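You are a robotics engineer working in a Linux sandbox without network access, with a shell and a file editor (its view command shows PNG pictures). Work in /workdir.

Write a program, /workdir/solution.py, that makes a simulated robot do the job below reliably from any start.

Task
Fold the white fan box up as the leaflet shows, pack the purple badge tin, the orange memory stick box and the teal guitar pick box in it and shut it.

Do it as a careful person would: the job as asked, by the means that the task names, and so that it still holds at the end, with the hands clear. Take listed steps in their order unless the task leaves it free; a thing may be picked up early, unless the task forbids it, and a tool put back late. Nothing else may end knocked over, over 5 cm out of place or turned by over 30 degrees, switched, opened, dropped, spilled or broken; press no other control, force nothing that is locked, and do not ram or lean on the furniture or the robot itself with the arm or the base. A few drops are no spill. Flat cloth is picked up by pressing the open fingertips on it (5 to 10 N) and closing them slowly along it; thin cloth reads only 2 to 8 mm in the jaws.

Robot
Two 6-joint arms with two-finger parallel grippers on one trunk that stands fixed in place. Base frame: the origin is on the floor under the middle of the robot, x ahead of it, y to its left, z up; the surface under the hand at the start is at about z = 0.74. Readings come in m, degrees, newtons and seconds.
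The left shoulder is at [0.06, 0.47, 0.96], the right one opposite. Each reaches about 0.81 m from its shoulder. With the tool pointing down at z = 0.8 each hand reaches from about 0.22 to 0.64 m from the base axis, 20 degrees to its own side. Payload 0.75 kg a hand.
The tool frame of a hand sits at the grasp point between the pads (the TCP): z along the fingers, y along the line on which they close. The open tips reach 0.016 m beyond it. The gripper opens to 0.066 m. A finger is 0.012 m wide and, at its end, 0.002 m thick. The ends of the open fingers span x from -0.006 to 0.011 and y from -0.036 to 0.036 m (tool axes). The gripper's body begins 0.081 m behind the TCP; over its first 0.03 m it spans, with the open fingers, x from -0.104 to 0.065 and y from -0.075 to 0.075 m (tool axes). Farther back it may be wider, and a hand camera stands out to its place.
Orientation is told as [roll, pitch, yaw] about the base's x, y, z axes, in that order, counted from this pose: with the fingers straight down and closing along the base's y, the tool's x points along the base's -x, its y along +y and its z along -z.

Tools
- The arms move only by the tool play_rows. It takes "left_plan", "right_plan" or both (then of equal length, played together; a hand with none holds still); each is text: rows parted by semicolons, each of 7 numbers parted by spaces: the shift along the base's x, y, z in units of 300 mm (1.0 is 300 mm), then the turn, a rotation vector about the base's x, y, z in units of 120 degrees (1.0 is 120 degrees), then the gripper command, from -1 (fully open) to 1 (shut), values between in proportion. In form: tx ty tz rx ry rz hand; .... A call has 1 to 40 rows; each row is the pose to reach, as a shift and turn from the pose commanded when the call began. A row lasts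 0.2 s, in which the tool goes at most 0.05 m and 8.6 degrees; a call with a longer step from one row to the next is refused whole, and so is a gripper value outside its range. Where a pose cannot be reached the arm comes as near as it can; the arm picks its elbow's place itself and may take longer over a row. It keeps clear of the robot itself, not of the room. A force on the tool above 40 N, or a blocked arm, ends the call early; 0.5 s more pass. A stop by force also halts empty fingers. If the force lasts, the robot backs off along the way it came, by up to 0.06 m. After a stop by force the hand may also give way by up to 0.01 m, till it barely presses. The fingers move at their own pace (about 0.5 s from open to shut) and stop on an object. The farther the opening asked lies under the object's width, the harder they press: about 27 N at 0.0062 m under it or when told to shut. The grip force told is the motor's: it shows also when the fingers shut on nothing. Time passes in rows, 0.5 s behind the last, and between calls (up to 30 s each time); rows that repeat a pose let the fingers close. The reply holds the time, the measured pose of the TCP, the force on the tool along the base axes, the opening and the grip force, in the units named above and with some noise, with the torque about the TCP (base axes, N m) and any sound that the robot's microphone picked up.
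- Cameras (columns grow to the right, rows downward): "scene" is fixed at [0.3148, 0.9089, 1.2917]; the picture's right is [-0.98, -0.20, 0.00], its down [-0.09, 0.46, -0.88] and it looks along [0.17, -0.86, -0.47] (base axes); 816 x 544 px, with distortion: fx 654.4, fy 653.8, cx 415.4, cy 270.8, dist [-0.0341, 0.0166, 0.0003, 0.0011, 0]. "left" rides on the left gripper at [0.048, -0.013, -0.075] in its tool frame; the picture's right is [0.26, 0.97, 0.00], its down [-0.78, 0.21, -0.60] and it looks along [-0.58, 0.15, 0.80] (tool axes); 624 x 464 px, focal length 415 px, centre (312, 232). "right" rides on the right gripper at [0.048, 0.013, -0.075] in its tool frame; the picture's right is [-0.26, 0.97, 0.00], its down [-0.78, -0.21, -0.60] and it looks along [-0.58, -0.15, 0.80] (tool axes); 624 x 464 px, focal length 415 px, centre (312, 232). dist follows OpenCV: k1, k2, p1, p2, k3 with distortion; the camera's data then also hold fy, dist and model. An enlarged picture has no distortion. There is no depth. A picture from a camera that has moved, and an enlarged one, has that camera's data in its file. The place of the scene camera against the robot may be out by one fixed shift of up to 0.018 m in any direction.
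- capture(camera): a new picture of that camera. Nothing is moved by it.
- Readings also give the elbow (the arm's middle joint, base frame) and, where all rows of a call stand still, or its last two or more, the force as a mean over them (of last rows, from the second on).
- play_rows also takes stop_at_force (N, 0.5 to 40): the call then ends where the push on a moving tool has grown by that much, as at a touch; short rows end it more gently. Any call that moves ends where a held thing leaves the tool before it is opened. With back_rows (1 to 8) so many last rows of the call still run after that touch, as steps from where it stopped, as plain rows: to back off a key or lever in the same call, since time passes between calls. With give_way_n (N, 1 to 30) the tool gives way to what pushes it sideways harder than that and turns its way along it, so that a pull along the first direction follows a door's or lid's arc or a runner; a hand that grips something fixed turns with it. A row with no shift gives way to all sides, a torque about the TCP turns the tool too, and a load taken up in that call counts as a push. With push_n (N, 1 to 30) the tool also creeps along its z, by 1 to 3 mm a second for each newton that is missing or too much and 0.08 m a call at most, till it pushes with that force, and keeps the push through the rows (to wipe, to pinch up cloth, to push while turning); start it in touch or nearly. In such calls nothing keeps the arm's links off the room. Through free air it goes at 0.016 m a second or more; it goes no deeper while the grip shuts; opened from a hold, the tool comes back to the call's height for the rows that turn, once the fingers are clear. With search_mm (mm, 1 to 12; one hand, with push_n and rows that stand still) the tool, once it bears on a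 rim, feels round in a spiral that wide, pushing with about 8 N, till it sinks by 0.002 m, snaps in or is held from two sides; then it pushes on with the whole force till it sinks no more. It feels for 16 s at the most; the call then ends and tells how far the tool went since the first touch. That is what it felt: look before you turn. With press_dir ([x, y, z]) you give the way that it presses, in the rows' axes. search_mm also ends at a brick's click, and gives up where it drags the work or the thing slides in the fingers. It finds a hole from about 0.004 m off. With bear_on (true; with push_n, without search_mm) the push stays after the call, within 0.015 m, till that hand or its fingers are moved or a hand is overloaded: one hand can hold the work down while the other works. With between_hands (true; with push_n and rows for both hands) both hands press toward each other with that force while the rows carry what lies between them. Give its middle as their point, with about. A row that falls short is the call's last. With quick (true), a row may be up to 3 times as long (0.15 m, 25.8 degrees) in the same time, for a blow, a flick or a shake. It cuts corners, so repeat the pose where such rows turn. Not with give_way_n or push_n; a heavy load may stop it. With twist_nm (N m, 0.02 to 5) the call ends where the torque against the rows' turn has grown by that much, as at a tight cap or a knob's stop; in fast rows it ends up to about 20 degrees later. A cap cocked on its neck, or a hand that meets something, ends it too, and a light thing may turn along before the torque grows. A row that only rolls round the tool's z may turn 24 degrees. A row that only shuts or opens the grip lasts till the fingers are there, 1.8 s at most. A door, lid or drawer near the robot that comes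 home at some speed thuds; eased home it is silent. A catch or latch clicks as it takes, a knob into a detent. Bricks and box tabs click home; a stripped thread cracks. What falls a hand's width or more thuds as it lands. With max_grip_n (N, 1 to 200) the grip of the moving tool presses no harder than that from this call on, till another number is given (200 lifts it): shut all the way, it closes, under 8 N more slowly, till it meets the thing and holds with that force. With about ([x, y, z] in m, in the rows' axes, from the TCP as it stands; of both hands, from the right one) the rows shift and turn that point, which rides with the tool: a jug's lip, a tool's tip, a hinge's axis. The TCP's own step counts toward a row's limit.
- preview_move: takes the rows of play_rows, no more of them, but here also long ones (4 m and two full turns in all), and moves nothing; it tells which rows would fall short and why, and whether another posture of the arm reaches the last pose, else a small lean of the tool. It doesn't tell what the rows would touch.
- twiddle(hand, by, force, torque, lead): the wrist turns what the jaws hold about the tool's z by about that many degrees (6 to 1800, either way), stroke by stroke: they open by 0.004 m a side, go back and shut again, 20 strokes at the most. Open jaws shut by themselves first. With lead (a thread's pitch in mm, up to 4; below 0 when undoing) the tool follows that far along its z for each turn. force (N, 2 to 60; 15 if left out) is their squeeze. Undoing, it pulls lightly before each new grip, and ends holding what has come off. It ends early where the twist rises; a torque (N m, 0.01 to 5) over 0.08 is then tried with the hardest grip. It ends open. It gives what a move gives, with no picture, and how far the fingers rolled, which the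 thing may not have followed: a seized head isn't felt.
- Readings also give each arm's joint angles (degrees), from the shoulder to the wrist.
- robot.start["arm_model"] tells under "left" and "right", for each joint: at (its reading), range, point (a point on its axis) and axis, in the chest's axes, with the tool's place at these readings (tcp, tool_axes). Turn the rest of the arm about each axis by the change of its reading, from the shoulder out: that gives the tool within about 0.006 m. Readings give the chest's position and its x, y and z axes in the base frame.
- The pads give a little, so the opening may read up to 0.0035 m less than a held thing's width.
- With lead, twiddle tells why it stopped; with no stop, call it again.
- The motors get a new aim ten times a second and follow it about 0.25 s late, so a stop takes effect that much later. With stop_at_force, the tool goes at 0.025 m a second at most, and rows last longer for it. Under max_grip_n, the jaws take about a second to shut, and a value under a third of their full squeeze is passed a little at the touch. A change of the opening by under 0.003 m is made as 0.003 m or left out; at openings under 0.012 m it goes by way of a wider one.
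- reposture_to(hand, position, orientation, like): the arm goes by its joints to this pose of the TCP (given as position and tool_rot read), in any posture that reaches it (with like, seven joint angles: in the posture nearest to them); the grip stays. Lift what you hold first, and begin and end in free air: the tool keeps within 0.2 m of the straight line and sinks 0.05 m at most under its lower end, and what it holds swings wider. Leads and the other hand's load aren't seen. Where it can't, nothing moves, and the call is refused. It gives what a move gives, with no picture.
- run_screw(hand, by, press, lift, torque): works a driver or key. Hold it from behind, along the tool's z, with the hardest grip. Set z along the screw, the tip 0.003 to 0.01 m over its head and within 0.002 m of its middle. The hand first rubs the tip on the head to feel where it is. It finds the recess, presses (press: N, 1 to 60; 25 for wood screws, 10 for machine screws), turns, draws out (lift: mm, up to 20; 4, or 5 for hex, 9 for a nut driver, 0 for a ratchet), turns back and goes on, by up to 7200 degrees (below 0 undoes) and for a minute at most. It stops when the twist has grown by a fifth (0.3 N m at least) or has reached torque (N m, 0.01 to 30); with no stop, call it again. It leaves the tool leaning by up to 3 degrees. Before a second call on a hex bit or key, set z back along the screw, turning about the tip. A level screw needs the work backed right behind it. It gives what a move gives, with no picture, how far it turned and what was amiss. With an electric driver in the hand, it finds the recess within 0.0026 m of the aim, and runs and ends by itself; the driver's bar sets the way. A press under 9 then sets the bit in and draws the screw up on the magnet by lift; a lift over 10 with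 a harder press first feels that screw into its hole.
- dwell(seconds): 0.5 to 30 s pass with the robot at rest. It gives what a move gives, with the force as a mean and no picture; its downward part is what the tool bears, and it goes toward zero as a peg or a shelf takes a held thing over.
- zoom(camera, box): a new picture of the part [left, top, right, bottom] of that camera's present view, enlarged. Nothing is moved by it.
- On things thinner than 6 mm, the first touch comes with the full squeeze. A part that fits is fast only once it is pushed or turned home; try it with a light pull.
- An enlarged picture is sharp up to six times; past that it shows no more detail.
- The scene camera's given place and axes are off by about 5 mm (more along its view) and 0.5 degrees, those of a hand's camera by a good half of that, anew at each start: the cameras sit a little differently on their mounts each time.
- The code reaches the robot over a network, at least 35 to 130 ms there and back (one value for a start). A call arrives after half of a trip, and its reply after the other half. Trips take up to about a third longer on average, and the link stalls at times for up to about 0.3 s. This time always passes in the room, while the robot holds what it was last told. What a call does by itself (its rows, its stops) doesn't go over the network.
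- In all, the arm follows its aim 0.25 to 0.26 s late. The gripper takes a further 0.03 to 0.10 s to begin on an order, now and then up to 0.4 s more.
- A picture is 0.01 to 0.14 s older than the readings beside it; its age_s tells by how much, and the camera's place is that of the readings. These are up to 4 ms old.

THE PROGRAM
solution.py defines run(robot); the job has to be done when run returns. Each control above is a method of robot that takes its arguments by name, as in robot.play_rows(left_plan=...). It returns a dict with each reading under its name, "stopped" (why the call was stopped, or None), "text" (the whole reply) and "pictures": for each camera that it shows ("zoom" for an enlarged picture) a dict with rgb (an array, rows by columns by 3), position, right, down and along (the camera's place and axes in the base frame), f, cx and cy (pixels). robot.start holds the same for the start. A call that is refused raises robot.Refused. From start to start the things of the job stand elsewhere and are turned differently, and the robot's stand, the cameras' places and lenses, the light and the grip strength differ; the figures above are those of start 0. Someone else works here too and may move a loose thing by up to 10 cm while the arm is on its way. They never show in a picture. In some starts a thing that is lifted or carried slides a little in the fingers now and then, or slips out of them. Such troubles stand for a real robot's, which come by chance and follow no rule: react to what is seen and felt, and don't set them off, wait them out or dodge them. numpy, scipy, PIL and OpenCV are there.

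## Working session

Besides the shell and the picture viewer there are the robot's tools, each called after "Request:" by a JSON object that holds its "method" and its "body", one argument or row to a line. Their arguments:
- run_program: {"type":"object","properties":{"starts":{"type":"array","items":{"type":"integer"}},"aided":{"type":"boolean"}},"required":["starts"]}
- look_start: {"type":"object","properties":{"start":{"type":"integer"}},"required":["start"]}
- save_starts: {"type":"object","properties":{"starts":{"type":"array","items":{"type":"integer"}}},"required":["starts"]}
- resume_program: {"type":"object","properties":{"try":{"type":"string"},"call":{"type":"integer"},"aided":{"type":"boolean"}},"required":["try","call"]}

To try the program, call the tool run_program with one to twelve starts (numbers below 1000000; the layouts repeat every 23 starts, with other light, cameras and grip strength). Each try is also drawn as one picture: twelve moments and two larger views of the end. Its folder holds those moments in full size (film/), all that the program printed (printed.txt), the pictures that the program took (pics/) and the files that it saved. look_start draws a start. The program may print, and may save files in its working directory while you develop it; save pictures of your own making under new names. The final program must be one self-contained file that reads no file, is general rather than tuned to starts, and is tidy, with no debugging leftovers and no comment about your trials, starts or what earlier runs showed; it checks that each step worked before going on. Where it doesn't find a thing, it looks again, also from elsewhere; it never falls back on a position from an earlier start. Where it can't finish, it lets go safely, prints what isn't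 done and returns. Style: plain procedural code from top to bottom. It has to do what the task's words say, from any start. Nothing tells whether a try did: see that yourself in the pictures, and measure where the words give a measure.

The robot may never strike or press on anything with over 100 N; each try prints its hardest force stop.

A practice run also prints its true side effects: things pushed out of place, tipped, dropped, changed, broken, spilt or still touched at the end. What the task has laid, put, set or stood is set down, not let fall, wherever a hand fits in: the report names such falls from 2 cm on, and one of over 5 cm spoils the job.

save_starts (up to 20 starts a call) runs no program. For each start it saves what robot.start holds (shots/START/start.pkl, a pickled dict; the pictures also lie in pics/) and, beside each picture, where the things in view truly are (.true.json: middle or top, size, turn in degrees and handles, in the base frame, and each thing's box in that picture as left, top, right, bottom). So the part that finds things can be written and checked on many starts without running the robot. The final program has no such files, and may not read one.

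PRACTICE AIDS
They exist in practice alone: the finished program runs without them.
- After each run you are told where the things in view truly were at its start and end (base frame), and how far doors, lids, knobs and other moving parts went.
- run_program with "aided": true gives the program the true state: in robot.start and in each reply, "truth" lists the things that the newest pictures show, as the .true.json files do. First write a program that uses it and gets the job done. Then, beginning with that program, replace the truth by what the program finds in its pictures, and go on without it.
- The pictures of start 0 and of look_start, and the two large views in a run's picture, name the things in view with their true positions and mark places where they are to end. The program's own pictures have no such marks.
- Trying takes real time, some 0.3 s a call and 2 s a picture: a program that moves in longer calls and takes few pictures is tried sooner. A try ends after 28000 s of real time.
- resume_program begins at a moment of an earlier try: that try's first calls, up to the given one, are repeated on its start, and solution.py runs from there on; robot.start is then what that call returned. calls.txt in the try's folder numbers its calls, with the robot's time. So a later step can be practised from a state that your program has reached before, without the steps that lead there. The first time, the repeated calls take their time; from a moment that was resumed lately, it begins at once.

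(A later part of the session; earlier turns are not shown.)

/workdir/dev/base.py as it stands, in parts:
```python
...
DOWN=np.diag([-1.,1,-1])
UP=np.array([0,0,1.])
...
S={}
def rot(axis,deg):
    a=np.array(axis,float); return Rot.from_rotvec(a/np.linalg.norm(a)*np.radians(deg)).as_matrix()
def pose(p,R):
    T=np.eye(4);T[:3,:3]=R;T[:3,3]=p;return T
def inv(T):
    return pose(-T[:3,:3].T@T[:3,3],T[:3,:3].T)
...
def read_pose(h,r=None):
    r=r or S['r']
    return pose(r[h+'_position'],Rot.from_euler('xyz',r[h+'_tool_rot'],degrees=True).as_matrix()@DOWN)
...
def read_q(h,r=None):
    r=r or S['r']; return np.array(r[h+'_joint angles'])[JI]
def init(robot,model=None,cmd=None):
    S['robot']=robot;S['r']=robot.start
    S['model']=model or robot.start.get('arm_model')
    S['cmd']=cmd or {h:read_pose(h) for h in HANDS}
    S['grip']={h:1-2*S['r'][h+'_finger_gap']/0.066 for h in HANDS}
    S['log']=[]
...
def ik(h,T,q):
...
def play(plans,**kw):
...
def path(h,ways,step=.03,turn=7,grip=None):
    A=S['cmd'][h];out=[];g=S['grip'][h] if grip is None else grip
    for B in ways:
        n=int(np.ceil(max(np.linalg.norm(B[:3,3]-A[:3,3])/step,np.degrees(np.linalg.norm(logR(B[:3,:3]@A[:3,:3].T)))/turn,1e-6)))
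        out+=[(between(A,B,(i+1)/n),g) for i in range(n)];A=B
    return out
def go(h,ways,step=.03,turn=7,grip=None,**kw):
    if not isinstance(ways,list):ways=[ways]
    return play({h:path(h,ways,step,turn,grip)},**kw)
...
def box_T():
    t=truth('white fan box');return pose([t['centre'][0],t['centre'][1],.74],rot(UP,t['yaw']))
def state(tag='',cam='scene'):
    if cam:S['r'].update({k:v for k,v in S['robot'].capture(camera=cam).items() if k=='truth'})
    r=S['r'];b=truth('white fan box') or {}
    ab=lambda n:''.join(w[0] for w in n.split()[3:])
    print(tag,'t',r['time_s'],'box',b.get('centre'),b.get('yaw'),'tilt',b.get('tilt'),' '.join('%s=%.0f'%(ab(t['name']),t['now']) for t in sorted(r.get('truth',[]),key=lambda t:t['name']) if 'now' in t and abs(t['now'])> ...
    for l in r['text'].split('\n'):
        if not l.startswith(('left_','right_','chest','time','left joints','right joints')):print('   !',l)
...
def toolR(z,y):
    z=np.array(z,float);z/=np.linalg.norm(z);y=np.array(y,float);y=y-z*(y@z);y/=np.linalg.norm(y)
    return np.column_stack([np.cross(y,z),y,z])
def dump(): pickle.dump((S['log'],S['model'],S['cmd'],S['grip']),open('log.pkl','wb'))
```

```bash
cd /workdir; head -28 runs/005_start13/printed.txt | cut -c1-170; ls runs/005_start13 runs/005_start13/pics; python3 - <<'EOF'
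import cv2,numpy as np,glob
ims=[cv2.imread(f) for f in sorted(glob.glob('/workdir/runs/005_start13/pics/*zoom.png'))]
ims=[(255*(i[:,150:700]/255.)**.55).astype('u1') for i in ims]
cv2.imwrite('/workdir/dev/v.png',np.hstack(ims))
EOF
cat runs/005_start13/pics/*zoom.json
```

```text
    left p [0.3501 0.3489 0.9505] err [ 0.1 -1.1  0.5] F [6.3, -3.1, -0.1] gap 0.0661 q [ 22.8  -4.1 116.3  -0.2  68.2  51.5]
    left p [0.3475 0.3508 0.9513] err [-2.5  0.8  1.3] F [-3.9, 0.9, -2.0] gap 0.0661 q [ 21.7  -4.5 116.5   1.3  68.8 -39.7]
    left p [0.3477 0.3507 0.9516] err [-2.3  0.7  1.6] F [-2.0, 0.6, -1.2] gap 0.0 q [ 21.7  -4.5 116.5   1.3  68.8 -39.7]
0 [34.7805 15.9337 99.0331 -4.1837 63.6451 43.2395] [ 0.3195 -1.1337  0.3669 -0.1163  0.2549  0.2605] [-2.5627 -0.5379  6.496 ] [-0.0805  0.0344 -0.0547]
1 [33.3737 14.313  99.0811 -3.1023 65.7208 41.3655] [ 0.2263  0.387   0.3189 -0.2977 -0.5208  0.3345] [-0.7648 -0.7404 -4.4319] [0.1943 0.254  0.1891]
2 [ 31.8888  13.1916 102.9459  -2.8755  60.8068  41.1616] [ 0.2112  0.7084 -0.4459 -0.1245  0.6932  0.0384] [-1.0979 -0.7547 -2.7367] [ 0.1478  0.0999 -0.2138]
3 [ 30.7932  12.7511 101.1886  -3.8571  63.4384  41.3061] [ 0.0068  0.4489  0.8114  0.1571 -0.2384 -0.2061] [-4.4736  1.465  -6.9236] [ 0.6459  0.1636 -0.2267]
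4 [ 31.699   12.3108 103.6744  -5.3533  62.3414  42.6339] [ 0.001   0.2892  0.1256  0.1533  0.0586 -0.3339] [-1.1122  0.5069 -2.6641] [-0.1629 -0.2724  0.0112]
5 [ 31.8709  10.3306 106.8597  -6.7428  59.9725  44.0625] [-0.1709  0.1694  0.1403  0.2428  0.0275 -0.4625] [-0.5615  1.3253 -2.2117] [-0.2029 -0.3364  0.3045]
6 [ 31.7011   9.5459 105.765   -7.4949  61.7568  43.8085] [-0.0011  0.2541  0.835   0.1949 -0.1568 -0.0085] [-4.3518  1.9188 -6.1616] [ 0.2188 -0.0931  0.3216]
7 [ 33.1443  10.5183 103.6713  -8.6207  62.428   44.367 ] [ 0.1557 -0.7183  1.0287  0.0207 -0.228   0.033 ] [-4.595   1.2734 -0.064 ] [ 0.2149  0.1626 -0.0514]
8 [38.3333 30.0474 79.9508 13.0768 88.526  17.3288] [-0.2333 -0.9474  1.1492 -0.0768 -0.626   0.2712] [-0.4857  3.4578  1.3784] [-0.3327 -0.2806  0.4069]
9 [39.49   29.477  80.1435 13.7234 88.273  17.333 ] [-0.29    0.023   0.4565  0.0766 -0.073  -0.133 ] [-0.0987  2.4864 -2.0962] [-0.1036  0.1061  0.138 ]
10 [40.9206 28.192  81.2916 14.2918 86.6528 17.785 ] [-0.2206  0.708   0.2084  0.1082 -0.1528 -0.185 ] [ 0.186   1.6374 -6.1482] [-0.0877 -0.0415  0.0277]
11 [40.396  30.39   76.3838 16.1235 89.9241 17.3676] [ 0.104  -0.89    1.0162  0.0765 -0.5241  0.1324] [-2.9178  0.807   1.6412] [0.3401 0.0234 0.5278]
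12 [39.1837 30.6838 74.5878 16.1282 90.5708 14.8229] [-0.0837 -0.5838  0.8122  0.2718 -0.1708  0.2771] [-2.1601  1.6907  1.2988] [-0.07   -0.2206 -0.0791]
13 [40.5769 30.2513 75.8233 15.9561 87.9106 16.3232] [-0.2769 -0.1513 -0.0233  0.4439  0.1894 -0.1232] [0.0325 0.8412 1.2672] [ 0.3636 -0.3158  0.58  ]
14 [40.3562 30.4765 75.4656 17.457  87.1109 16.9888] [-0.0562 -0.3765  0.4344 -0.157  -0.1109  0.0112] [-0.3659  1.8719  0.7093] [-0.0691 -0.2345  0.1265]
15 [40.8198 29.949  77.9102 16.3411 85.3    16.1261] [-0.2198  0.151  -0.2102  0.4589  0.2     0.2739] [0.4885 0.254  0.2461] [ 0.0503 -0.5061  0.0665]
16 [36.6992 29.4309 75.7405 24.9531 71.4941 18.6091] [0.0008 0.7691 0.8595 0.0469 0.0059 0.0909] [ -3.6026   2.8785 -10.8834] [-0.0491 -0.3432 -0.3377]
17 [35.2742 29.5629 76.6855 25.0471 71.3653 17.2354] [ 0.0258  0.6371  0.6145  0.2529 -0.4653  0.2646] [-1.3472  0.486  -7.9535] [-0.4379 -0.1493 -0.4723]
18 [34.8781 28.2587 78.9319 24.3992 72.0087 16.5278] [ 0.1219  0.9413  0.1681  0.4008 -0.7087  0.3722] [-0.3012 -1.88   -8.8845] [ 0.0041 -0.2568  0.4659]
19 [34.4282 29.8893 74.4831 24.4512 75.6761 18.3341] [ 0.1718 -0.4893  0.8169  0.0488 -0.4761  0.0659] [-2.4324  0.0039  0.169 ] [-0.0634 -0.0607 -0.1142]
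20 [34.281  30.1807 71.6915 23.6406 77.8789 19.725 ] [ 0.119  -0.6807  1.4085  0.3594 -0.8789 -0.225 ] [-3.2385  0.4721 -1.377 ] [-0.2078 -0.4014  0.427 ]
21 [35.1922 28.6682 73.7059 24.542  77.1546 19.9301] [ 0.0078  0.8318  0.2941 -0.142  -0.3546  0.2699] [ 0.2009  0.7343 -9.0211] [-0.2056 -0.1339  0.1008]
22 [36.3008 27.8095 74.7693 24.4329 76.6517 21.5217] [-0.1008  0.8905  0.4307 -0.0329 -0.2517  0.0783] [-0.1505  1.6755 -9.5003] [-0.1373 -0.1619 -0.4271]
23 [36.1365 27.5406 73.4346 24.5611 77.2441 23.0507] [ 0.0635  0.6594  1.5654 -0.1611 -0.8441  0.2493] [ -3.0009   2.6215 -14.0174] [-0.0977 -0.072  -0.1084]
24 [32.6413 43.0692 66.72   -6.7081 90.6372 56.8769] [ 0.2587 -0.8692  1.28    0.0081 -0.5372 -0.0769] [-4.0388 -0.3777  1.575 ] [ 0.4239  0.2025 -0.0078]
runs/005_start13:
calls.txt
film
film.png
log.pkl
pics
printed.txt
solution.py

runs/005_start13/pics:
000_left.json
000_left.png
000_right.json
000_right.png
000_scene.json
000_scene.png
003_zoom.json
003_zoom.png
007_zoom.json
007_zoom.png
010_zoom.json
010_zoom.png
{"position": [0.0779, 0.8388, 1.0544], "right": [-0.9076, -0.4199, 0.0], "down": [-0.1052, 0.2274, -0.9681], "along": [0.4065, -0.8786, -0.2505], "f": 1913.5, "cx": 555.7, "cy": 576.1, "age_s": 0.104}{"position": [0.0779, 0.8388, 1.0544], "right": [-0.9076, -0.4199, 0.0], "down": [-0.1052, 0.2274, -0.9681], "along": [0.4065, -0.8786, -0.2505], "f": 1913.5, "cx": 555.7, "cy": 576.1, "age_s": 0.081}{"position": [0.0779, 0.8388, 1.0544], "right": [-0.9076, -0.4199, 0.0], "down": [-0.1052, 0.2274, -0.9681], "along": [0.4065, -0.8786, -0.2505], "f": 1913.5, "cx": 555.7, "cy": 576.1, "age_s": 0.059}
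```

View /workdir/dev/v.png

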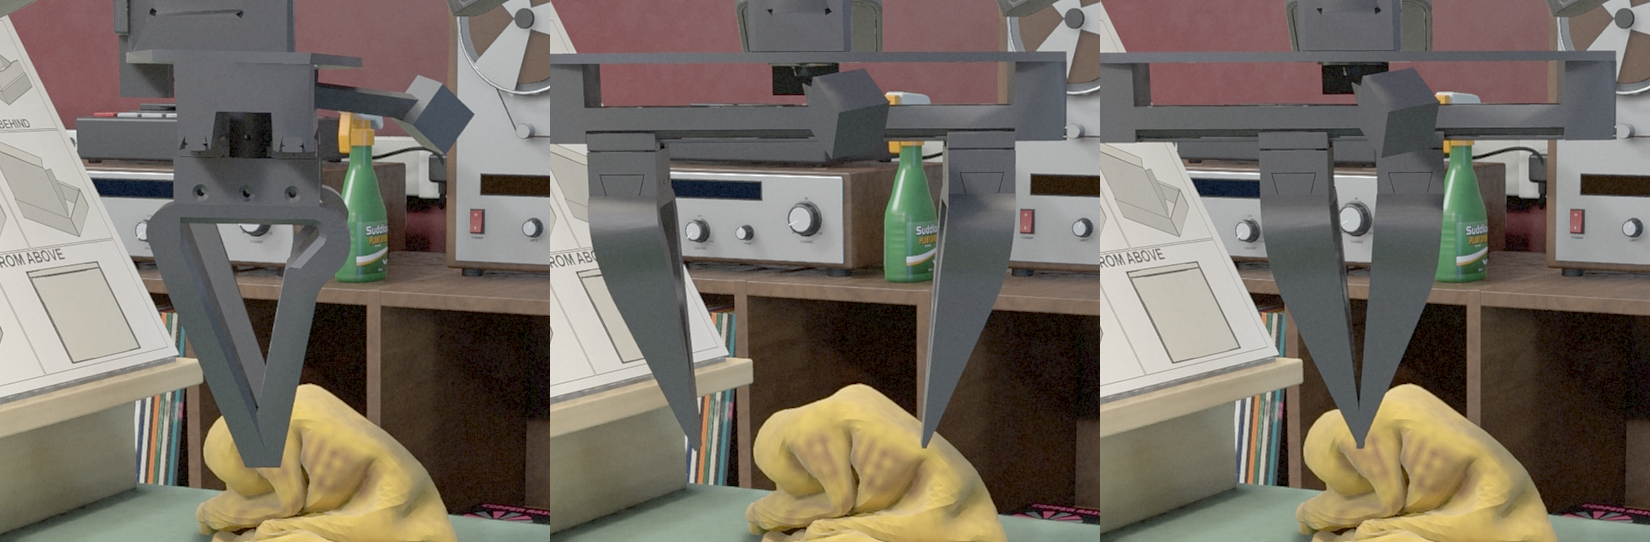

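```bash
cd /workdir; cat >> dev/base.py <<'EOF'
def tipT(B,p,z,y,off=(0,0,.016)):
    R=B[:3,:3]@toolR(z,y);return pose(B[:3,:3]@np.array(p,float)+B[:3,3]-R@np.array(off),R)
def tip(h,B,off=(0,0,.016)):
    return (inv(B)@read_pose(h)@np.r_[off,1])[:3]*1000
sd=lambda a:np.sin(np.radians(a));cd=lambda a:np.cos(np.radians(a))
EOF
cat > dev/e2.py <<'EOF'
def run(robot):
    init(robot);B=box_T()
    zr=[-sd(30),0,-cd(30)];yr=[-1,0,0]
    zl=[sd(20),0,-cd(20)];yl=[-1,0,0];off=(0,.033,.016)
    play({'right':path('right',[tipT(B,[.04,0,.08],zr,yr)],grip=1),'left':path('left',[tipT(B,[-.15,0,.08],zl,yl,off)],grip=-1)})
    robot.capture(camera='left');robot.capture(camera='right')
    for z in (.02,.01,.005,0,-.005,-.01,-.015):
        play({'right':path('right',[tipT(B,[.04,0,z],zr,yr)]),'left':path('left',[tipT(B,[-.15,0,z+.005],zl,yl,off)])})
        print(z,tip('right',B),S['r']['right_ft_force'],tip('left',B,off),S['r']['left_ft_force'])
    state('down','left')
    for u in (-.14,-.135,-.13,-.125,-.12,-.115):
        go('left',tipT(B,[u,0,-.005],zl,yl,off));print(u,tip('left',B,off),S['r']['left_ft_force']);state('',None)
    state('in','left')
    for u,z in ((-.115,.005),(-.115,.012),(-.113,.02),(-.105,.025),(-.095,.03),(-.085,.03)):
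        go('left',tipT(B,[u,0,z],zl,yl,off));print(u,z,tip('left',B,off),S['r']['left_ft_force']);state('','left')
    state()
    go('left',tipT(B,[-.13,0,.04],zl,yl,off));state('rel')
    robot.dwell(seconds=5);state('rel')
    dump()
EOF
cat dev/base.py dev/e2.py > solution.py
```

```text
(no output)
```

Request:
{"method": "run_program", "body": {
  "starts": [19],
  "aided": true
}}

```text
start 19: the program ran to its end; ended at 29 s after 35 calls; force stops 4, the hardest at 56 N; side effects: none; picture: runs/006_start19/film.png
truly, at the start (base frame, m): white fan box middle [0.355, 0.093, 0.741], turned -80.0 degrees; purple badge tin middle [0.318, -0.175, 0.758], turned -101.0 degrees; white fan box inside top [0.357, 0.094, 0.743], turned -80.0 degrees; orange memory stick box middle [0.382, -0.223, 0.757], turned -120.0 degrees; teal guitar pick box middle [0.46, -0.239, 0.757], turned -104.0 degrees; white fan box front wall middle [0.265, 0.078, 0.741], turned to -0.0 degrees (shut 90.0, open 0.0); white fan box left side middle [0.337, 0.201, 0.741], turned to 0.0 degrees (shut 90.0, open 0.0); white fan box back wall middle [0.446, 0.109, 0.741], turned to -0.0 degrees (shut 90.0, open 0.0); white fan box wall top middle [0.239, 0.074, 0.741], turned to -0.0 degrees (shut 90.0, open 0.0); white fan box left front ear middle [0.244, 0.185, 0.741], turned to -0.0 degrees (shut 90.0, open 0.0); white fan box right side middle [0.373, -0.014, 0.741], turned to 0.0 degrees (shut 90.0, open 0.0); white fan box inner wall middle [0.214, 0.069, 0.741], turned to -0.0 degrees (shut 90.0, open 0.0); white fan box left back ear middle [0.427, 0.216, 0.741], turned to 0.0 degrees (shut 90.0, open 0.0); brown goods board middle [0.386, -0.214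, 0.744], turned -113.0 degrees; white fan box right front ear middle [0.28, -0.03, 0.741], turned to -0.0 degrees (shut 90.0, open 0.0); white fan box right back ear middle [0.463, 0.001, 0.741], turned to 0.0 degrees (shut 90.0, open 0.0)
truly, at the end (base frame, m): white fan box middle [0.365, 0.08, 0.742], turned -77.0 degrees; purple badge tin middle [0.318, -0.175, 0.758], turned -101.0 degrees; orange memory stick box middle [0.382, -0.223, 0.757], turned -120.0 degrees; teal guitar pick box middle [0.46, -0.239, 0.757], turned -104.0 degrees; white fan box left side middle [0.341, 0.187, 0.742], turned to 0.0 degrees (shut 90.0, open 0.0); white fan box front wall middle [0.276, 0.06, 0.742], turned to -0.0 degrees (shut 90.0, open 0.0); white fan box right side middle [0.39, -0.026, 0.742], turned to 0.0 degrees (shut 90.0, open 0.0); white fan box left front ear middle [0.249, 0.165, 0.742], turned to -0.0 degrees (shut 90.0, open 0.0); white fan box back wall middle [0.454, 0.101, 0.741], turned to 0.0 degrees (shut 90.0, open 0.0); white fan box wall top middle [0.25, 0.054, 0.742], turned to 0.0 degrees (shut 90.0, open 0.0); white fan box left back ear middle [0.429, 0.207, 0.742], turned to 0.0 degrees (shut 90.0, open 0.0); white fan box right front ear middle [0.298, -0.047, 0.742], turned to -0.0 degrees (shut 90.0, open 0.0); white fan box inner wall middle [0.226, 0.048, 0.742], turned to 0.0 degrees (shut 90.0, open 0.0); white fan box right back ear middle [0.478, -0.006, 0.742], turned to 0.0 degrees (shut 90.0, open 0.0); white fan box lid middle [0.539, 0.12, 0.741], turned to 0.0 degrees (shut 90.0, open 0.0); white fan box left lid wing middle [0.519, 0.217, 0.742], turned to 0.0 degrees (shut 90.0, open 0.0)
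truly, parts that move: white fan box front wall turns from 90 (shut) to 0 (open) degrees: -0 at the start, -0 to -0 on the way, -0 at the end; white fan box left side turns from 90 (shut) to 0 (open) degrees: 0 at the start, 0 to 0 on the way, 0 at the end; white fan box back wall turns from 90 (shut) to 0 (open) degrees: -0 at the start, -0 to -0 on the way, 0 at the end; white fan box wall top turns from 90 (shut) to 0 (open) degrees: -0 at the start, -0 to -0 on the way, 0 at the end; white fan box left front ear turns from 90 (shut) to 0 (open) degrees: -0 at the start, -0 to -0 on the way, -0 at the end; white fan box right side turns from 90 (shut) to 0 (open) degrees: 0 at the start, 0 to 0 on the way, 0 at the end; white fan box inner wall turns from 90 (shut) to 0 (open) degrees: -0 at the start, -0 to -0 on the way, 0 at the end; white fan box left back ear turns from 90 (shut) to 0 (open) degrees: 0 at the start, 0 to 0 on the way, 0 at the end
on the tool passed its limit at 46 N (the readings are from after the stop); the commanded pose is now the measured one
STOP stopped in row 1 (left hand): the force on the tool passed its limit at 47 N (the readings are from after the stop); the commanded pose is now the measured one
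-0.12 [-148.7563   -0.643     2.4073] [1.1, 2.2, 8.6]
 t 14.7 box [0.36, 0.102, 0.742] -81.0 tilt 0 
   ! stops so far: 3, the hardest at 47 N
   ! stopped in row 1 (left hand): the force on the tool passed its limit at 47 N (the readings are from after the stop); the commanded pose is now the measured one
STOP stopped in row 2 (left hand): the force on the tool passed its limit at 56 N (the readings are from after the stop); the commanded pose is now the measured one
-0.115 [-148.3331   -0.8314    2.4476] [0.7, 2.5, 9.0]
 t 15.8 box [0.36, 0.102, 0.742] -81.0 tilt 0 
   ! stops so far: 4, the hardest at 56 N
   ! stopped in row 2 (left hand): the force on the tool passed its limit at 56 N (the readings are from after the stop); the commanded pose is now the measured one
in t 15.8 box [0.36, 0.102, 0.742] -81.0 tilt 0 
   ! stops so far: 4, the hardest at 56 N
   ! stopped in row 2 (left hand): the force on the tool passed its limit at 56 N (the readings are from after the stop); the commanded pose is now the measured one
-0.115 0.005 [-117.2209   -2.5555    4.3338] [-3.1, 3.8, 2.8]
 t 17.0 box [0.365, 0.08, 0.742] -77.0 tilt 0 
   ! stops so far: 4, the hardest at 56 N
-0.115 0.012 [-118.5616   -2.2661    4.6023] [-2.2, 1.1, -2.9]
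 t 17.9 box [0.365, 0.08, 0.742] -77.0 tilt 0 
   ! stops so far: 4, the hardest at 56 N
-0.113 0.02 [-118.1362   -1.8719   10.4928] [-0.7, 0.2, -4.9]
 t 18.9 box [0.365, 0.08, 0.742] -77.0 tilt 0 
   ! stops so far: 4, the hardest at 56 N
-0.105 0.025 [-109.8861   -2.6237   15.838 ] [-1.2, 0.7, -5.3]
 t 19.9 box [0.365, 0.08, 0.742] -77.0 tilt 0 
   ! stops so far: 4, the hardest at 56 N
-0.095 0.03 [-100.5321   -2.1893   21.8928] [-1.2, 1.5, -4.7]
 t 20.8 box [0.365, 0.08, 0.742] -77.0 tilt 0 
   ! stops so far: 4, the hardest at 56 N
-0.085 0.03 [-87.8685  -0.3459  28.3786] [-2.9, 4.8, 0.6]
 t 21.8 box [0.365, 0.08, 0.742] -77.0 tilt 0 
   ! stops so far: 4, the hardest at 56 N
 t 21.8 box [0.365, 0.08, 0.742] -77.0 tilt 0 
   ! stops so far: 4, the hardest at 56 N
rel t 23.3 box [0.365, 0.08, 0.742] -77.0 tilt 0 
   ! stops so far: 4, the hardest at 56 N
rel t 23.3 box [0.365, 0.08, 0.742] -77.0 tilt 0 
   ! stops so far: 4, the hardest at 56 N
```

```bash
cd /workdir; head -32 runs/006_start19/printed.txt | cut -c1-200; cat > dev/mont.py <<'EOF'
import cv2,numpy as np,glob,sys,os
# usage: mont.py run pattern cols width [first:last:step]
run=sorted(glob.glob('/workdir/runs/%03d_*'%int(sys.argv[1])))[0]
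fs=sorted(glob.glob(run+'/'+sys.argv[2]));cols=int(sys.argv[3]);w=int(sys.argv[4])
if len(sys.argv)>5:
    a=sys.argv[5]
    fs=fs[slice(*[int(x) if x else None for x in a.split(':')])] if ':' in a else [fs[int(i)] for i in a.split(',')]
ims=[]
for f in fs:
    im=cv2.imread(f);im=(255*(im/255.)**.8).astype('u1');im=cv2.resize(im,(w,int(w*im.shape[0]/im.shape[1])),interpolation=cv2.INTER_AREA)
    cv2.putText(im,os.path.basename(f)[:-4],(4,14),0,.5,(0,255,255),1);ims.append(im)
h=max(i.shape[0] for i in ims);ims=[np.pad(i,((0,h-i.shape[0]),(0,0),(0,0))) for i in ims]
while len(ims)%cols:ims.append(ims[0]*0)
cv2.imwrite('/workdir/dev/v.png',np.vstack([np.hstack(ims[i:i+cols]) for i in range(0,len(ims),cols)]));print(len(fs))
EOF
python3 dev/mont.py 6 'pics/*.png' 3 480 3:12
```

```text
0.02 [40.6984 -2.2794 20.5021] [0.2, 0.3, 1.7] [-150.3       1.7905   31.3263] [1.8, -0.5, 3.9]
0.01 [41.1319 -2.5632 11.8159] [0.2, -0.1, 3.0] [-150.8613    0.0001   20.801 ] [1.6, -0.3, 2.9]
0.005 [41.7586 -3.2014  7.102 ] [-4.2, -5.6, 6.1] [-150.2415   -0.2021   15.7568] [1.3, 0.2, 3.8]
0 [40.2428 -1.985   7.0578] [-5.5, -7.8, 10.8] [-150.2239   -0.3284   10.501 ] [0.3, 0.2, 2.8]
-0.005 [38.5827 -0.428   6.8145] [-5.0, -7.4, 13.6] [-150.0618   -0.2911    6.5568] [0.6, 0.0, 4.0]
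-0.01 [36.4416  1.4128  6.7863] [-6.3, -10.2, 18.5] [-150.6177   -0.3494    2.5008] [-1.3, 3.2, 7.2]
-0.015 [35.1372  3.1383  6.7307] [-4.9, -9.3, 19.0] [-150.384    -0.1684    2.0244] [-7.4, 11.9, 28.3]
down t 9.8 box [0.359, 0.101, 0.741] -81.0 tilt 0 
-0.14 [-149.8617   -0.3614    1.8797] [-11.8, 15.0, 21.4]
 t 10.8 box [0.359, 0.101, 0.741] -81.0 tilt 0 
-0.135 [-149.4964   -0.3931    1.8163] [-15.9, 20.9, 27.3]
 t 11.6 box [0.359, 0.101, 0.741] -81.0 tilt 0 
STOP stopped in row 1 (left hand): the force on the tool passed its limit at 42 N (the readings are from after the stop); the commanded pose is now the measured one
-0.13 [-149.6026   -0.6486    2.0213] [1.6, 0.4, 7.9]
 t 12.6 box [0.36, 0.102, 0.741] -81.0 tilt 0 
   ! stops so far: 1, the hardest at 42 N
   ! stopped in row 1 (left hand): the force on the tool passed its limit at 42 N (the readings are from after the stop); the commanded pose is now the measured one
STOP stopped in row 1 (left hand): the force on the tool passed its limit at 46 N (the readings are from after the stop); the commanded pose is now the measured one
-0.125 [-149.1492   -0.8559    2.5   ] [1.1, 1.6, 8.4]
 t 13.6 box [0.36, 0.102, 0.741] -81.0 tilt 0 
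   ! stops so far: 2, the hardest at 46 N
   ! stopped in row 1 (left hand): the force on the tool passed its limit at 46 N (the readings are from after the stop); the commanded pose is now the measured one
STOP stopped in row 1 (left hand): the force on the tool passed its limit at 47 N (the readings are from after the stop); the commanded pose is now the measured one
-0.12 [-148.7563   -0.643     2.4073] [1.1, 2.2, 8.6]
 t 14.7 box [0.36, 0.102, 0.742] -81.0 tilt 0 
   ! stops so far: 3, the hardest at 47 N
   ! stopped in row 1 (left hand): the force on the tool passed its limit at 47 N (the readings are from after the stop); the commanded pose is now the measured one
STOP stopped in row 2 (left hand): the force on the tool passed its limit at 56 N (the readings are from after the stop); the commanded pose is now the measured one
-0.115 [-148.3331   -0.8314    2.4476] [0.7, 2.5, 9.0]
 t 15.8 box [0.36, 0.102, 0.742] -81.0 tilt 0 
   ! stops so far: 4, the hardest at 56 N
   ! stopped in row 2 (left hand): the force on the tool passed its limit at 56 N (the readings are from after the stop); the commanded pose is now the measured one
9
```

View /workdir/dev/v.png

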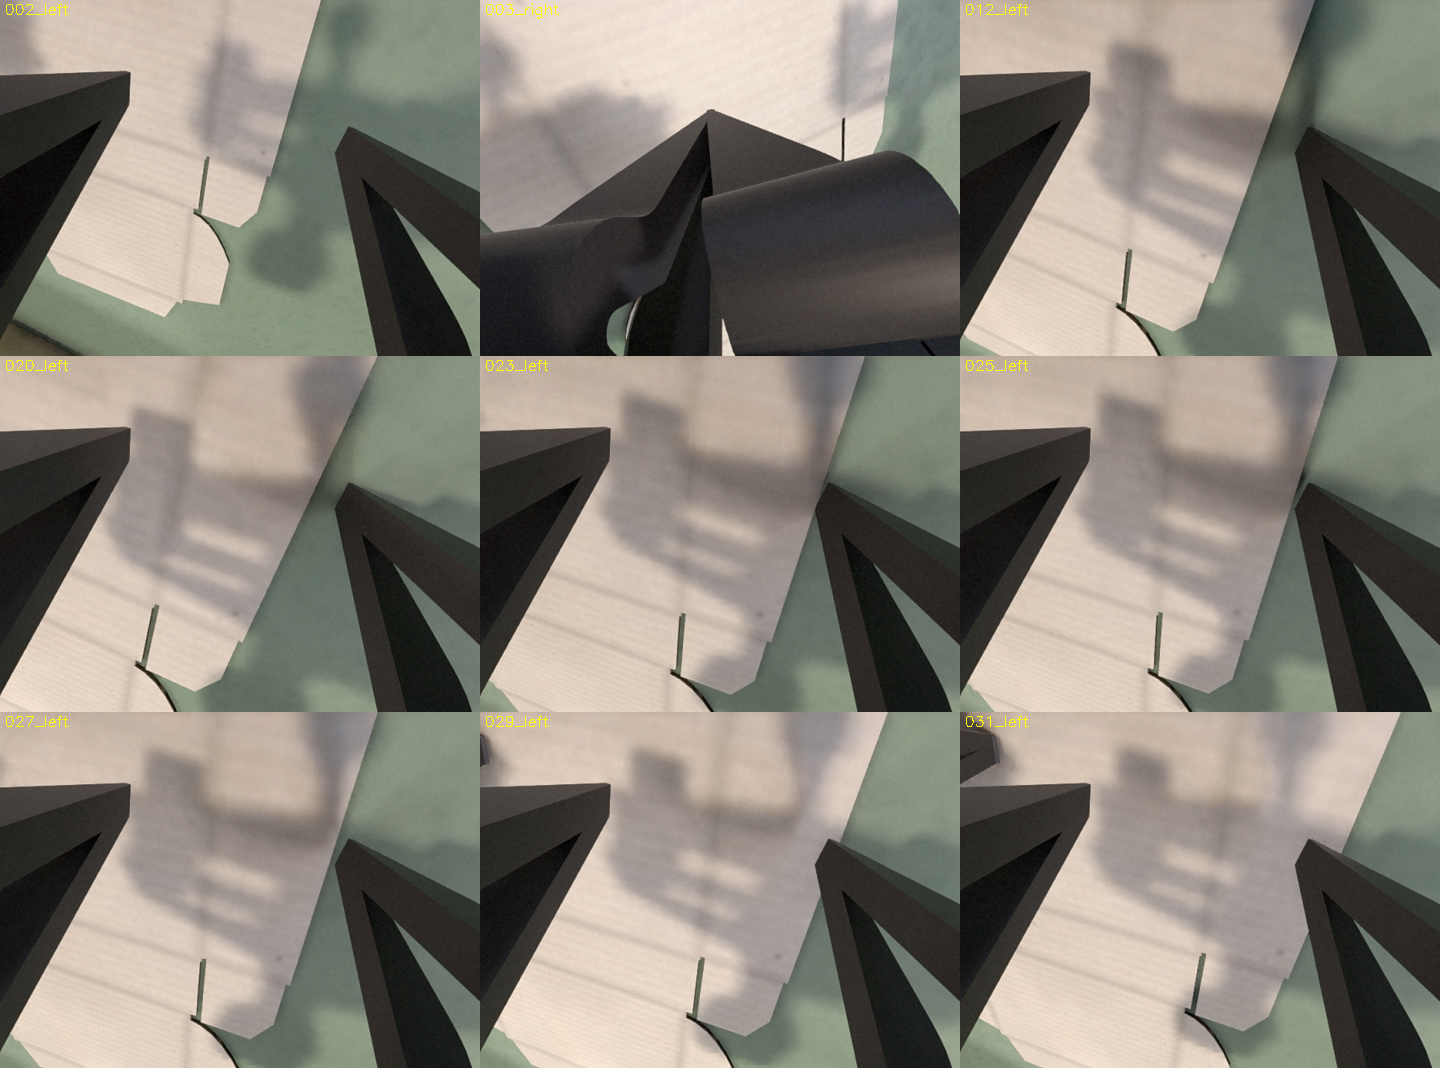

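```bash
cd /workdir; cat >> dev/base.py <<'EOF'
SH=[]
def shot(h,**kw):
    r=S['robot'].capture(camera=h);p=r['pictures'][h]
    SH.append((h,p,{a:b for a,b in S['r'].items() if a!='pictures'},S['cmd'].copy(),r.get('truth')));return p
def dumpshots():pickle.dump((SH,S['model']),open('shots.pkl','wb'))
EOF
cat > dev/e3.py <<'EOF'
def run(robot):
    init(robot);B=box_T();rs=np.random.RandomState(1)
    shot('left');shot('right')
    go('right',pose([.3,-.3,1.05],DOWN))
    n=0
    while n<26:
        yaw=rs.uniform(-120,100);R=Rot.from_rotvec(np.r_[rs.uniform(-.6,.6,2),0]).as_matrix()@rot(UP,yaw)@DOWN
        look=(B@[rs.uniform(-.1,.1),rs.uniform(-.1,.15),0,1])[:3]
        d=R@np.array([-.45,.13,.88]);p=look-d*rs.uniform(.08,.2)
        T=pose(p,R);q,e=ik('left',T,read_q('left'))
        if p[2]<.81 or e>1e-3 or q[2]<25 or abs(q[3])>80 or not 15<q[4]<115 or abs(q[5])>165 or d[2]>-.55:continue
        C=S['cmd']['left'];go('left',[T],step=.045,turn=8);shot('left');n+=1
    go('left',tipT(B,[0,-.03,.06],[0,0,-1],[-1,0,0]))
    shot('left')
    for z in (.03,.01,.005,0,-.005,-.01,-.015,-.005,.005,.015,.03):
        go('left',tipT(B,[0,-.03,z],[0,0,-1],[-1,0,0]));robot.dwell(seconds=.5);shot('left');print(z,tip('left',B),S['r']['left_ft_force'])
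    go('left',tipT(B,[0,-.03,.15],[0,0,-1],[-1,0,0]))
    for g in (-.5,0,.5,.8,1):
        go('left',S['cmd']['left'],grip=g);shot('left')
    dumpshots()
EOF
cat dev/base.py dev/e3.py > solution.py
```

```text
(no output)
```

Request:
{"method": "run_program", "body": {
  "starts": [19,13],
  "aided": true
}}

```text
start 19: the program ran to its end; ended at 94 s after 101 calls; force stops 2, the hardest at 53 N; side effects: fan board was pushed out of place; picture: runs/007_start19/film.png
truly, at the start (base frame, m): white fan box middle [0.355, 0.093, 0.741], turned -80.0 degrees; purple badge tin middle [0.318, -0.175, 0.758], turned -101.0 degrees; white fan box inside top [0.357, 0.094, 0.743], turned -80.0 degrees; orange memory stick box middle [0.382, -0.223, 0.757], turned -120.0 degrees; teal guitar pick box middle [0.46, -0.239, 0.757], turned -104.0 degrees; white fan box front wall middle [0.265, 0.078, 0.741], turned to -0.0 degrees (shut 90.0, open 0.0); white fan box left side middle [0.337, 0.201, 0.741], turned to 0.0 degrees (shut 90.0, open 0.0); white fan box back wall middle [0.446, 0.109, 0.741], turned to -0.0 degrees (shut 90.0, open 0.0); white fan box wall top middle [0.239, 0.074, 0.741], turned to -0.0 degrees (shut 90.0, open 0.0); white fan box left front ear middle [0.244, 0.185, 0.741], turned to -0.0 degrees (shut 90.0, open 0.0); white fan box right side middle [0.373, -0.014, 0.741], turned to 0.0 degrees (shut 90.0, open 0.0); white fan box inner wall middle [0.214, 0.069, 0.741], turned to -0.0 degrees (shut 90.0, open 0.0); white fan box left back ear middle [0.427, 0.216, 0.741], turned to 0.0 degrees (shut 90.0, open 0.0); brown goods board middle [0.386, -0.214, 0.744], turned -113.0 degrees; white fan box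 right front ear middle [0.28, -0.03, 0.741], turned to -0.0 degrees (shut 90.0, open 0.0); white fan box right back ear middle [0.463, 0.001, 0.741], turned to 0.0 degrees (shut 90.0, open 0.0)
truly, at the end (base frame, m): white fan box middle [0.312, -0.071, 0.742], turned -88.0 degrees; purple badge tin middle [0.299, -0.244, 0.758], turned -84.0 degrees; white fan box inside top [0.314, -0.071, 0.743], turned -88.0 degrees; orange memory stick box middle [0.376, -0.279, 0.757], turned -97.0 degrees; teal guitar pick box middle [0.455, -0.268, 0.757], turned -79.0 degrees; white fan box left side middle [0.309, 0.038, 0.742], turned to -0.0 degrees (shut 90.0, open 0.0); white fan box left back ear middle [0.4, 0.04, 0.742], turned to 0.0 degrees (shut 90.0, open 0.0); white fan box left front ear middle [0.214, 0.034, 0.742], turned to 0.1 degrees (shut 90.0, open 0.0); white fan box left lid wing middle [0.49, 0.033, 0.742], turned to 0.0 degrees (shut 90.0, open 0.0); white fan box back wall middle [0.404, -0.068, 0.742], turned to -0.0 degrees (shut 90.0, open 0.0); white fan box front wall middle [0.22, -0.075, 0.742], turned to -0.0 degrees (shut 90.0, open 0.0); white fan box wall top middle [0.195, -0.075, 0.742], turned to 0.0 degrees (shut 90.0, open 0.0); white fan box lid middle [0.49, -0.065, 0.741], turned to 0.0 degrees (shut 90.0, open 0.0); white fan box inner wall middle [0.169, -0.076, 0.742], turned to 0.0 degrees (shut 90.0, open 0.0); white fan box right side middle [0.316, -0.181, 0.742], turned to -0.0 degrees (shut 90.0, open 0.0); brown goods board middle [0.377, -0.276, 0.744], turned -88.0 degrees
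truly, parts that move: white fan box front wall turns from 90 (shut) to 0 (open) degrees: -0 at the start, -0 to -0 on the way, -0 at the end; white fan box left side turns from 90 (shut) to 0 (open) degrees: 0 at the start, 0 to 0 on the way, -0 at the end; white fan box back wall turns from 90 (shut) to 0 (open) degrees: -0 at the start, -0 to -0 on the way, -0 at the end; white fan box wall top turns from 90 (shut) to 0 (open) degrees: -0 at the start, -0 to -0 on the way, 0 at the end; white fan box left front ear turns from 90 (shut) to 0 (open) degrees: -0 at the start, -0 to 0.1 on the way, 0.1 at the end; white fan box right side turns from 90 (shut) to 0 (open) degrees: 0 at the start, 0 to 0 on the way, -0 at the end; white fan box inner wall turns from 90 (shut) to 0 (open) degrees: -0 at the start, -0 to -0 on the way, 0 at the end; white fan box left back ear turns from 90 (shut) to 0 (open) degrees: 0 at the start, 0 to 0 on the way, 0 at the end
0.03 [-262.9876  147.038    38.6982] [0.8, 0.1, 2.8]
0.01 [-262.8609  147.2254   20.0982] [0.6, 0.6, 1.5]
0.005 [-262.8566  146.6637   14.3831] [-1.8, 1.0, 3.2]
0 [-263.3441  147.5501   14.2262] [-8.1, 4.6, 19.2]
-0.005 [-263.767   148.102    14.4704] [-15.9, 6.7, 32.8]
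STOP stopped in row 1 (left hand): the force on the tool passed its limit at 53 N (the readings are from after the stop); the commanded pose is now the measured one
-0.01 [-264.3636  147.8561   14.9019] [-3.9, 1.4, 7.9]
STOP stopped in row 9 (left hand): the force on the tool passed its limit at 40 N (the readings are from after the stop); the commanded pose is now the measured one
-0.015 [-204.7186  106.4532    9.4077] [1.7, -1.5, 5.3]
-0.005 [-17.5222  -2.2634   2.9133] [-2.5, 14.7, 12.9]
0.005 [ -6.7344 -26.3114   3.3104] [-1.1, 4.4, 2.6]
0.015 [ -9.6755 -28.3196   4.6207] [-0.5, 1.0, -4.1]
0.03 [ -9.696  -28.1498  17.5235] [0.5, 0.2, -4.9]

start 13: the program ran to its end; ended at 97 s after 101 calls; force stops 0; side effects: none; picture: runs/007_start13/film.png
truly, at the start (base frame, m): white fan box middle [0.411, 0.211, 0.741], turned -89.0 degrees; purple badge tin middle [0.391, -0.155, 0.758], turned 15.0 degrees; white fan box inside top [0.413, 0.211, 0.743], turned -89.0 degrees; orange memory stick box middle [0.407, -0.077, 0.757], turned -4.0 degrees; teal guitar pick box middle [0.388, 0.001, 0.757], turned 12.0 degrees; brown goods board middle [0.397, -0.077, 0.744], turned 3.0 degrees; white fan box front wall middle [0.32, 0.209, 0.741], turned to -0.0 degrees (shut 90.0, open 0.0); white fan box right side middle [0.414, 0.102, 0.741], turned to 0.0 degrees (shut 90.0, open 0.0); white fan box wall top middle [0.294, 0.208, 0.741], turned to -0.0 degrees (shut 90.0, open 0.0); white fan box back wall middle [0.503, 0.213, 0.741], turned to -0.0 degrees (shut 90.0, open 0.0); white fan box right front ear middle [0.32, 0.1, 0.741], turned to -0.0 degrees (shut 90.0, open 0.0); white fan box left side middle [0.409, 0.32, 0.741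], turned to 0.0 degrees (shut 90.0, open 0.0); white fan box inner wall middle [0.268, 0.207, 0.741], turned to 0.0 degrees (shut 90.0, open 0.0); white fan box right back ear middle [0.505, 0.104, 0.741], turned to 0.0 degrees (shut 90.0, open 0.0); white fan box left front ear middle [0.315, 0.318, 0.741], turned to -0.0 degrees (shut 90.0, open 0.0); white fan box left back ear middle [0.5, 0.322, 0.741], turned to 0.0 degrees (shut 90.0, open 0.0)
truly, at the end (base frame, m): white fan box middle [0.412, 0.211, 0.742], turned -89.0 degrees; purple badge tin middle [0.391, -0.155, 0.758], turned 15.0 degrees; white fan box inside top [0.413, 0.211, 0.743], turned -89.0 degrees; orange memory stick box middle [0.407, -0.077, 0.757], turned -4.0 degrees; teal guitar pick box middle [0.388, 0.001, 0.757], turned 12.0 degrees; white fan box front wall middle [0.32, 0.209, 0.742], turned to 0.0 degrees (shut 90.0, open 0.0); white fan box wall top middle [0.294, 0.208, 0.742], turned to -0.0 degrees (shut 90.0, open 0.0); white fan box left side middle [0.409, 0.32, 0.742], turned to 0.0 degrees (shut 90.0, open 0.0); white fan box right side middle [0.414, 0.102, 0.742], turned to 0.0 degrees (shut 90.0, open 0.0); white fan box inner wall middle [0.268, 0.208, 0.742], turned to -0.0 degrees (shut 90.0, open 0.0); white fan box back wall middle [0.503, 0.213, 0.742], turned to -0.0 degrees (shut 90.0, open 0.0); white fan box left front ear middle [0.315, 0.318, 0.742], turned to 0.0 degrees (shut 90.0, open 0.0); white fan box right front ear middle [0.32, 0.1, 0.742], turned to 0.0 degrees (shut 90.0, open 0.0); white fan box left back ear middle [0.5, 0.322, 0.742], turned to 0.0 degrees (shut 90.0, open 0.0); white fan box right back ear middle [0.505, 0.104, 0.742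], turned to 0.0 degrees (shut 90.0, open 0.0); white fan box lid middle [0.59, 0.215, 0.741], turned to 0.0 degrees (shut 90.0, open 0.0)
truly, parts that move: white fan box front wall turns from 90 (shut) to 0 (open) degrees: -0 at the start, -0 to -0 on the way, 0 at the end; white fan box right side turns from 90 (shut) to 0 (open) degrees: 0 at the start, 0 to 0 on the way, 0 at the end; white fan box wall top turns from 90 (shut) to 0 (open) degrees: -0 at the start, -0 to -0 on the way, -0 at the end; white fan box back wall turns from 90 (shut) to 0 (open) degrees: -0 at the start, -0 to -0 on the way, -0 at the end; white fan box right front ear turns from 90 (shut) to 0 (open) degrees: -0 at the start, -0 to -0 on the way, 0 at the end; white fan box left side turns from 90 (shut) to 0 (open) degrees: 0 at the start, 0 to 0 on the way, 0 at the end; white fan box inner wall turns from 90 (shut) to 0 (open) degrees: 0 at the start, 0 to 0 on the way, -0 at the end; white fan box right back ear turns from 90 (shut) to 0 (open) degrees: 0 at the start, 0 to 0 on the way, 0 at the end
0.03 [  0.1287 -26.3326  38.1057] [1.2, -1.5, 2.7]
0.01 [ -0.1044 -26.629   19.705 ] [1.2, -0.5, 2.5]
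0.005 [ -0.7134 -27.1179  13.205 ] [-0.3, 1.3, 3.3]
0 [ -0.8133 -27.144    7.8047] [0.2, 0.7, 2.2]
-0.005 [ -0.8413 -27.144    4.7041] [-3.4, 3.0, 9.0]
-0.01 [ -0.8381 -26.9156   4.6044] [-6.1, 5.2, 20.7]
-0.015 [ -0.9112 -26.884    4.6053] [-10.3, 8.4, 32.3]
-0.005 [ -0.9105 -26.7821   4.7053] [-2.9, 1.8, 13.4]
0.005 [ -2.6138 -29.1558   4.8012] [1.4, -1.8, -2.7]
0.015 [ -4.0569 -31.0722  10.5008] [2.7, -2.2, -4.7]
0.03 [ -4.9691 -31.7843  24.3011] [1.3, -1.4, -4.3]
```

```bash
cd /workdir; python3 - <<'EOF'
import pickle,numpy as np
np.set_printoptions(precision=3,suppress=True,linewidth=200)
SH,m=pickle.load(open('runs/007_start19/shots.pkl','rb'))
for i,(h,p,r,c,t) in enumerate(SH[:30]):
    ex=[l for l in r['text'].split('\n') if not l.startswith(('left_','right_','chest','time','left joints','right joints'))]
    e=np.array(r[h+'_position'])-c[h][:3,3]
    if ex or np.abs(e).max()>.02:print(i,e,r[h+'_joint angles'],ex,[k for k in r if not k.startswith(('left_','right_','chest'))])
EOF
```

```text
11 [ 0.001  0.06  -0.024] [59.8, 66.8, 0.0, 18.1, -13.6, 121.8, -19.5] ['left hand out of reach, approached as far as the arm can: row 3 (row 3: joint 2, 5 at its end (1 is at the shoulder); short by 0.002 m and 3.0 degrees)'] ['stopped', 'text', 'time_s', 'left hand out of reach, approached as far as the arm can', "left joints allow a turn about the tool's z of", 'truth']
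12 [-0.023  0.031 -0.042] [33.4, 16.6, 0.0, 128.5, -12.2, 3.8, -68.2] ["left hand out of reach, approached as far as the arm can: row 10 (row 10: the arm can't take that pose from this posture; short by 0.019 m and 6.0 degrees)"] ['stopped', 'text', 'time_s', 'left hand out of reach, approached as far as the arm can', "left joints allow a turn about the tool's z of", 'truth']
13 [ 0.027  0.07  -0.066] [34.6, 11.9, 0.0, 125.0, 36.5, 29.1, -174.7] ['left hand out of reach, approached as far as the arm can: row 9 (row 9: joint 6 at its end (1 is at the shoulder); short by 0.004 m and 4.0 degrees)'] ['stopped', 'text', 'time_s', 'left hand out of reach, approached as far as the arm can', "left joints allow a turn about the tool's z of", 'truth']
14 [ 0.028  0.07  -0.059] [35.6, 27.3, 0.0, 114.4, 72.9, 24.7, -169.9] [] ['stopped', 'text', 'time_s', "left joints allow a turn about the tool's z of", 'truth']
15 [ 0.052  0.149 -0.035] [42.4, 27.3, 0.0, 116.2, 88.7, 10.1, -175.5] ['left hand out of reach, approached as far as the arm can: row 2 (row 2: joint 6 at its end (1 is at the shoulder); short by 0.005 m and 4.0 degrees)'] ['stopped', 'text', 'time_s', 'left hand out of reach, approached as far as the arm can', "left joints allow a turn about the tool's z of", 'truth']
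16 [ 0.053  0.149 -0.027] [34.4, 12.5, 0.0, 128.9, 36.0, 40.2, -129.7] [] ['stopped', 'text', 'time_s', "left joints allow a turn about the tool's z of", 'truth']
17 [ 0.051  0.151 -0.026] [-5.5, 9.0, 0.0, 134.9, 62.9, 65.3, -162.9] [] ['stopped', 'text', 'time_s', "left joints allow a turn about the tool's z of", 'truth']
18 [0.041 0.208 0.009] [19.6, 34.9, 0.0, 97.6, 38.0, 80.3, -175.3] ['left hand out of reach, approached as far as the arm can: row 9 (row 9: joint 6 at its end (1 is at the shoulder); short by 0.012 m and 8.0 degrees)'] ['stopped', 'text', 'time_s', 'left hand out of reach, approached as far as the arm can', "left joints allow a turn about the tool's z of", 'truth']
19 [ 0.042  0.207 -0.002] [-4.1, 26.0, 0.0, 98.4, 52.3, 79.3, -159.7] [] ['stopped', 'text', 'time_s', "left joints allow a turn about the tool's z of", 'truth']
20 [0.054 0.208 0.015] [33.5, -17.6, 0.0, 163.2, 45.6, 12.9, -155.2] ["left hand out of reach, approached as far as the arm can: row 6 (row 6: the arm would meet the robot's body; short by 0.011 m and 2.0 degrees)"] ['stopped', 'text', 'time_s', 'left hand out of reach, approached as far as the arm can', "left joints allow a turn about the tool's z of", 'truth']
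21 [0.006 0.19  0.007] [9.8, 35.3, 0.0, 96.2, 16.5, 100.2, -175.2] ['left hand out of reach, approached as far as the arm can: row 10 (row 10: joint 6 at its end (1 is at the shoulder); short by 0.011 m and 6.0 degrees)'] ['stopped', 'text', 'time_s', 'left hand out of reach, approached as far as the arm can', "left joints allow a turn about the tool's z of", 'truth']
22 [0.006 0.191 0.001] [27.2, 11.1, 0.0, 107.2, 25.8, 62.7, -158.7] [] ['stopped', 'text', 'time_s', "left joints allow a turn about the tool's z of", 'truth']
23 [0.005 0.19  0.001] [13.3, 4.7, 0.0, 122.3, 22.3, 44.2, -135.8] [] ['stopped', 'text', 'time_s', "left joints allow a turn about the tool's z of", 'truth']
24 [ 0.043  0.208 -0.001] [7.1, 10.9, 0.0, 118.7, 41.2, 69.3, -175.5] ['left hand out of reach, approached as far as the arm can: row 6 (row 6: joint 6 at its end (1 is at the shoulder); short by 0.012 m and 9.0 degrees)'] ['stopped', 'text', 'time_s', 'left hand out of reach, approached as far as the arm can', "left joints allow a turn about the tool's z of", 'truth']
25 [ 0.044  0.209 -0.002] [0.4, 12.5, 0.0, 116.1, 39.4, 36.3, -112.4] [] ['stopped', 'text', 'time_s', "left joints allow a turn about the tool's z of", 'truth']
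26 [ 0.05   0.211 -0.005] [1.5, 10.4, 0.0, 123.4, 59.3, 36.6, -174.8] ['left hand out of reach, approached as far as the arm can: row 7 (row 7: joint 6 at its end (1 is at the shoulder); short by 0.004 m and 4.0 degrees)'] ['stopped', 'text', 'time_s', 'left hand out of reach, approached as far as the arm can', "left joints allow a turn about the tool's z of", 'truth']
27 [0.123 0.294 0.003] [19.9, 1.0, 0.0, 139.1, 105.4, 9.1, -173.3] ['left hand out of reach, approached as far as the arm can: row 5 (row 5: joint 6 at its end (1 is at the shoulder); short by 0.004 m and 2.0 degrees)'] ['stopped', 'text', 'time_s', 'left hand out of reach, approached as far as the arm can', "left joints allow a turn about the tool's z of", 'truth']
28 [0.121 0.294 0.006] [7.1, 15.1, 0.0, 123.7, 27.3, 25.7, -123.9] [] ['stopped', 'text', 'time_s', "left joints allow a turn about the tool's z of", 'truth']
29 [0.124 0.294 0.008] [7.1, 20.1, 0.0, 123.6, 33.0, 21.4, -130.4] [] ['stopped', 'text', 'time_s', "left joints allow a turn about the tool's z of", 'truth']
```

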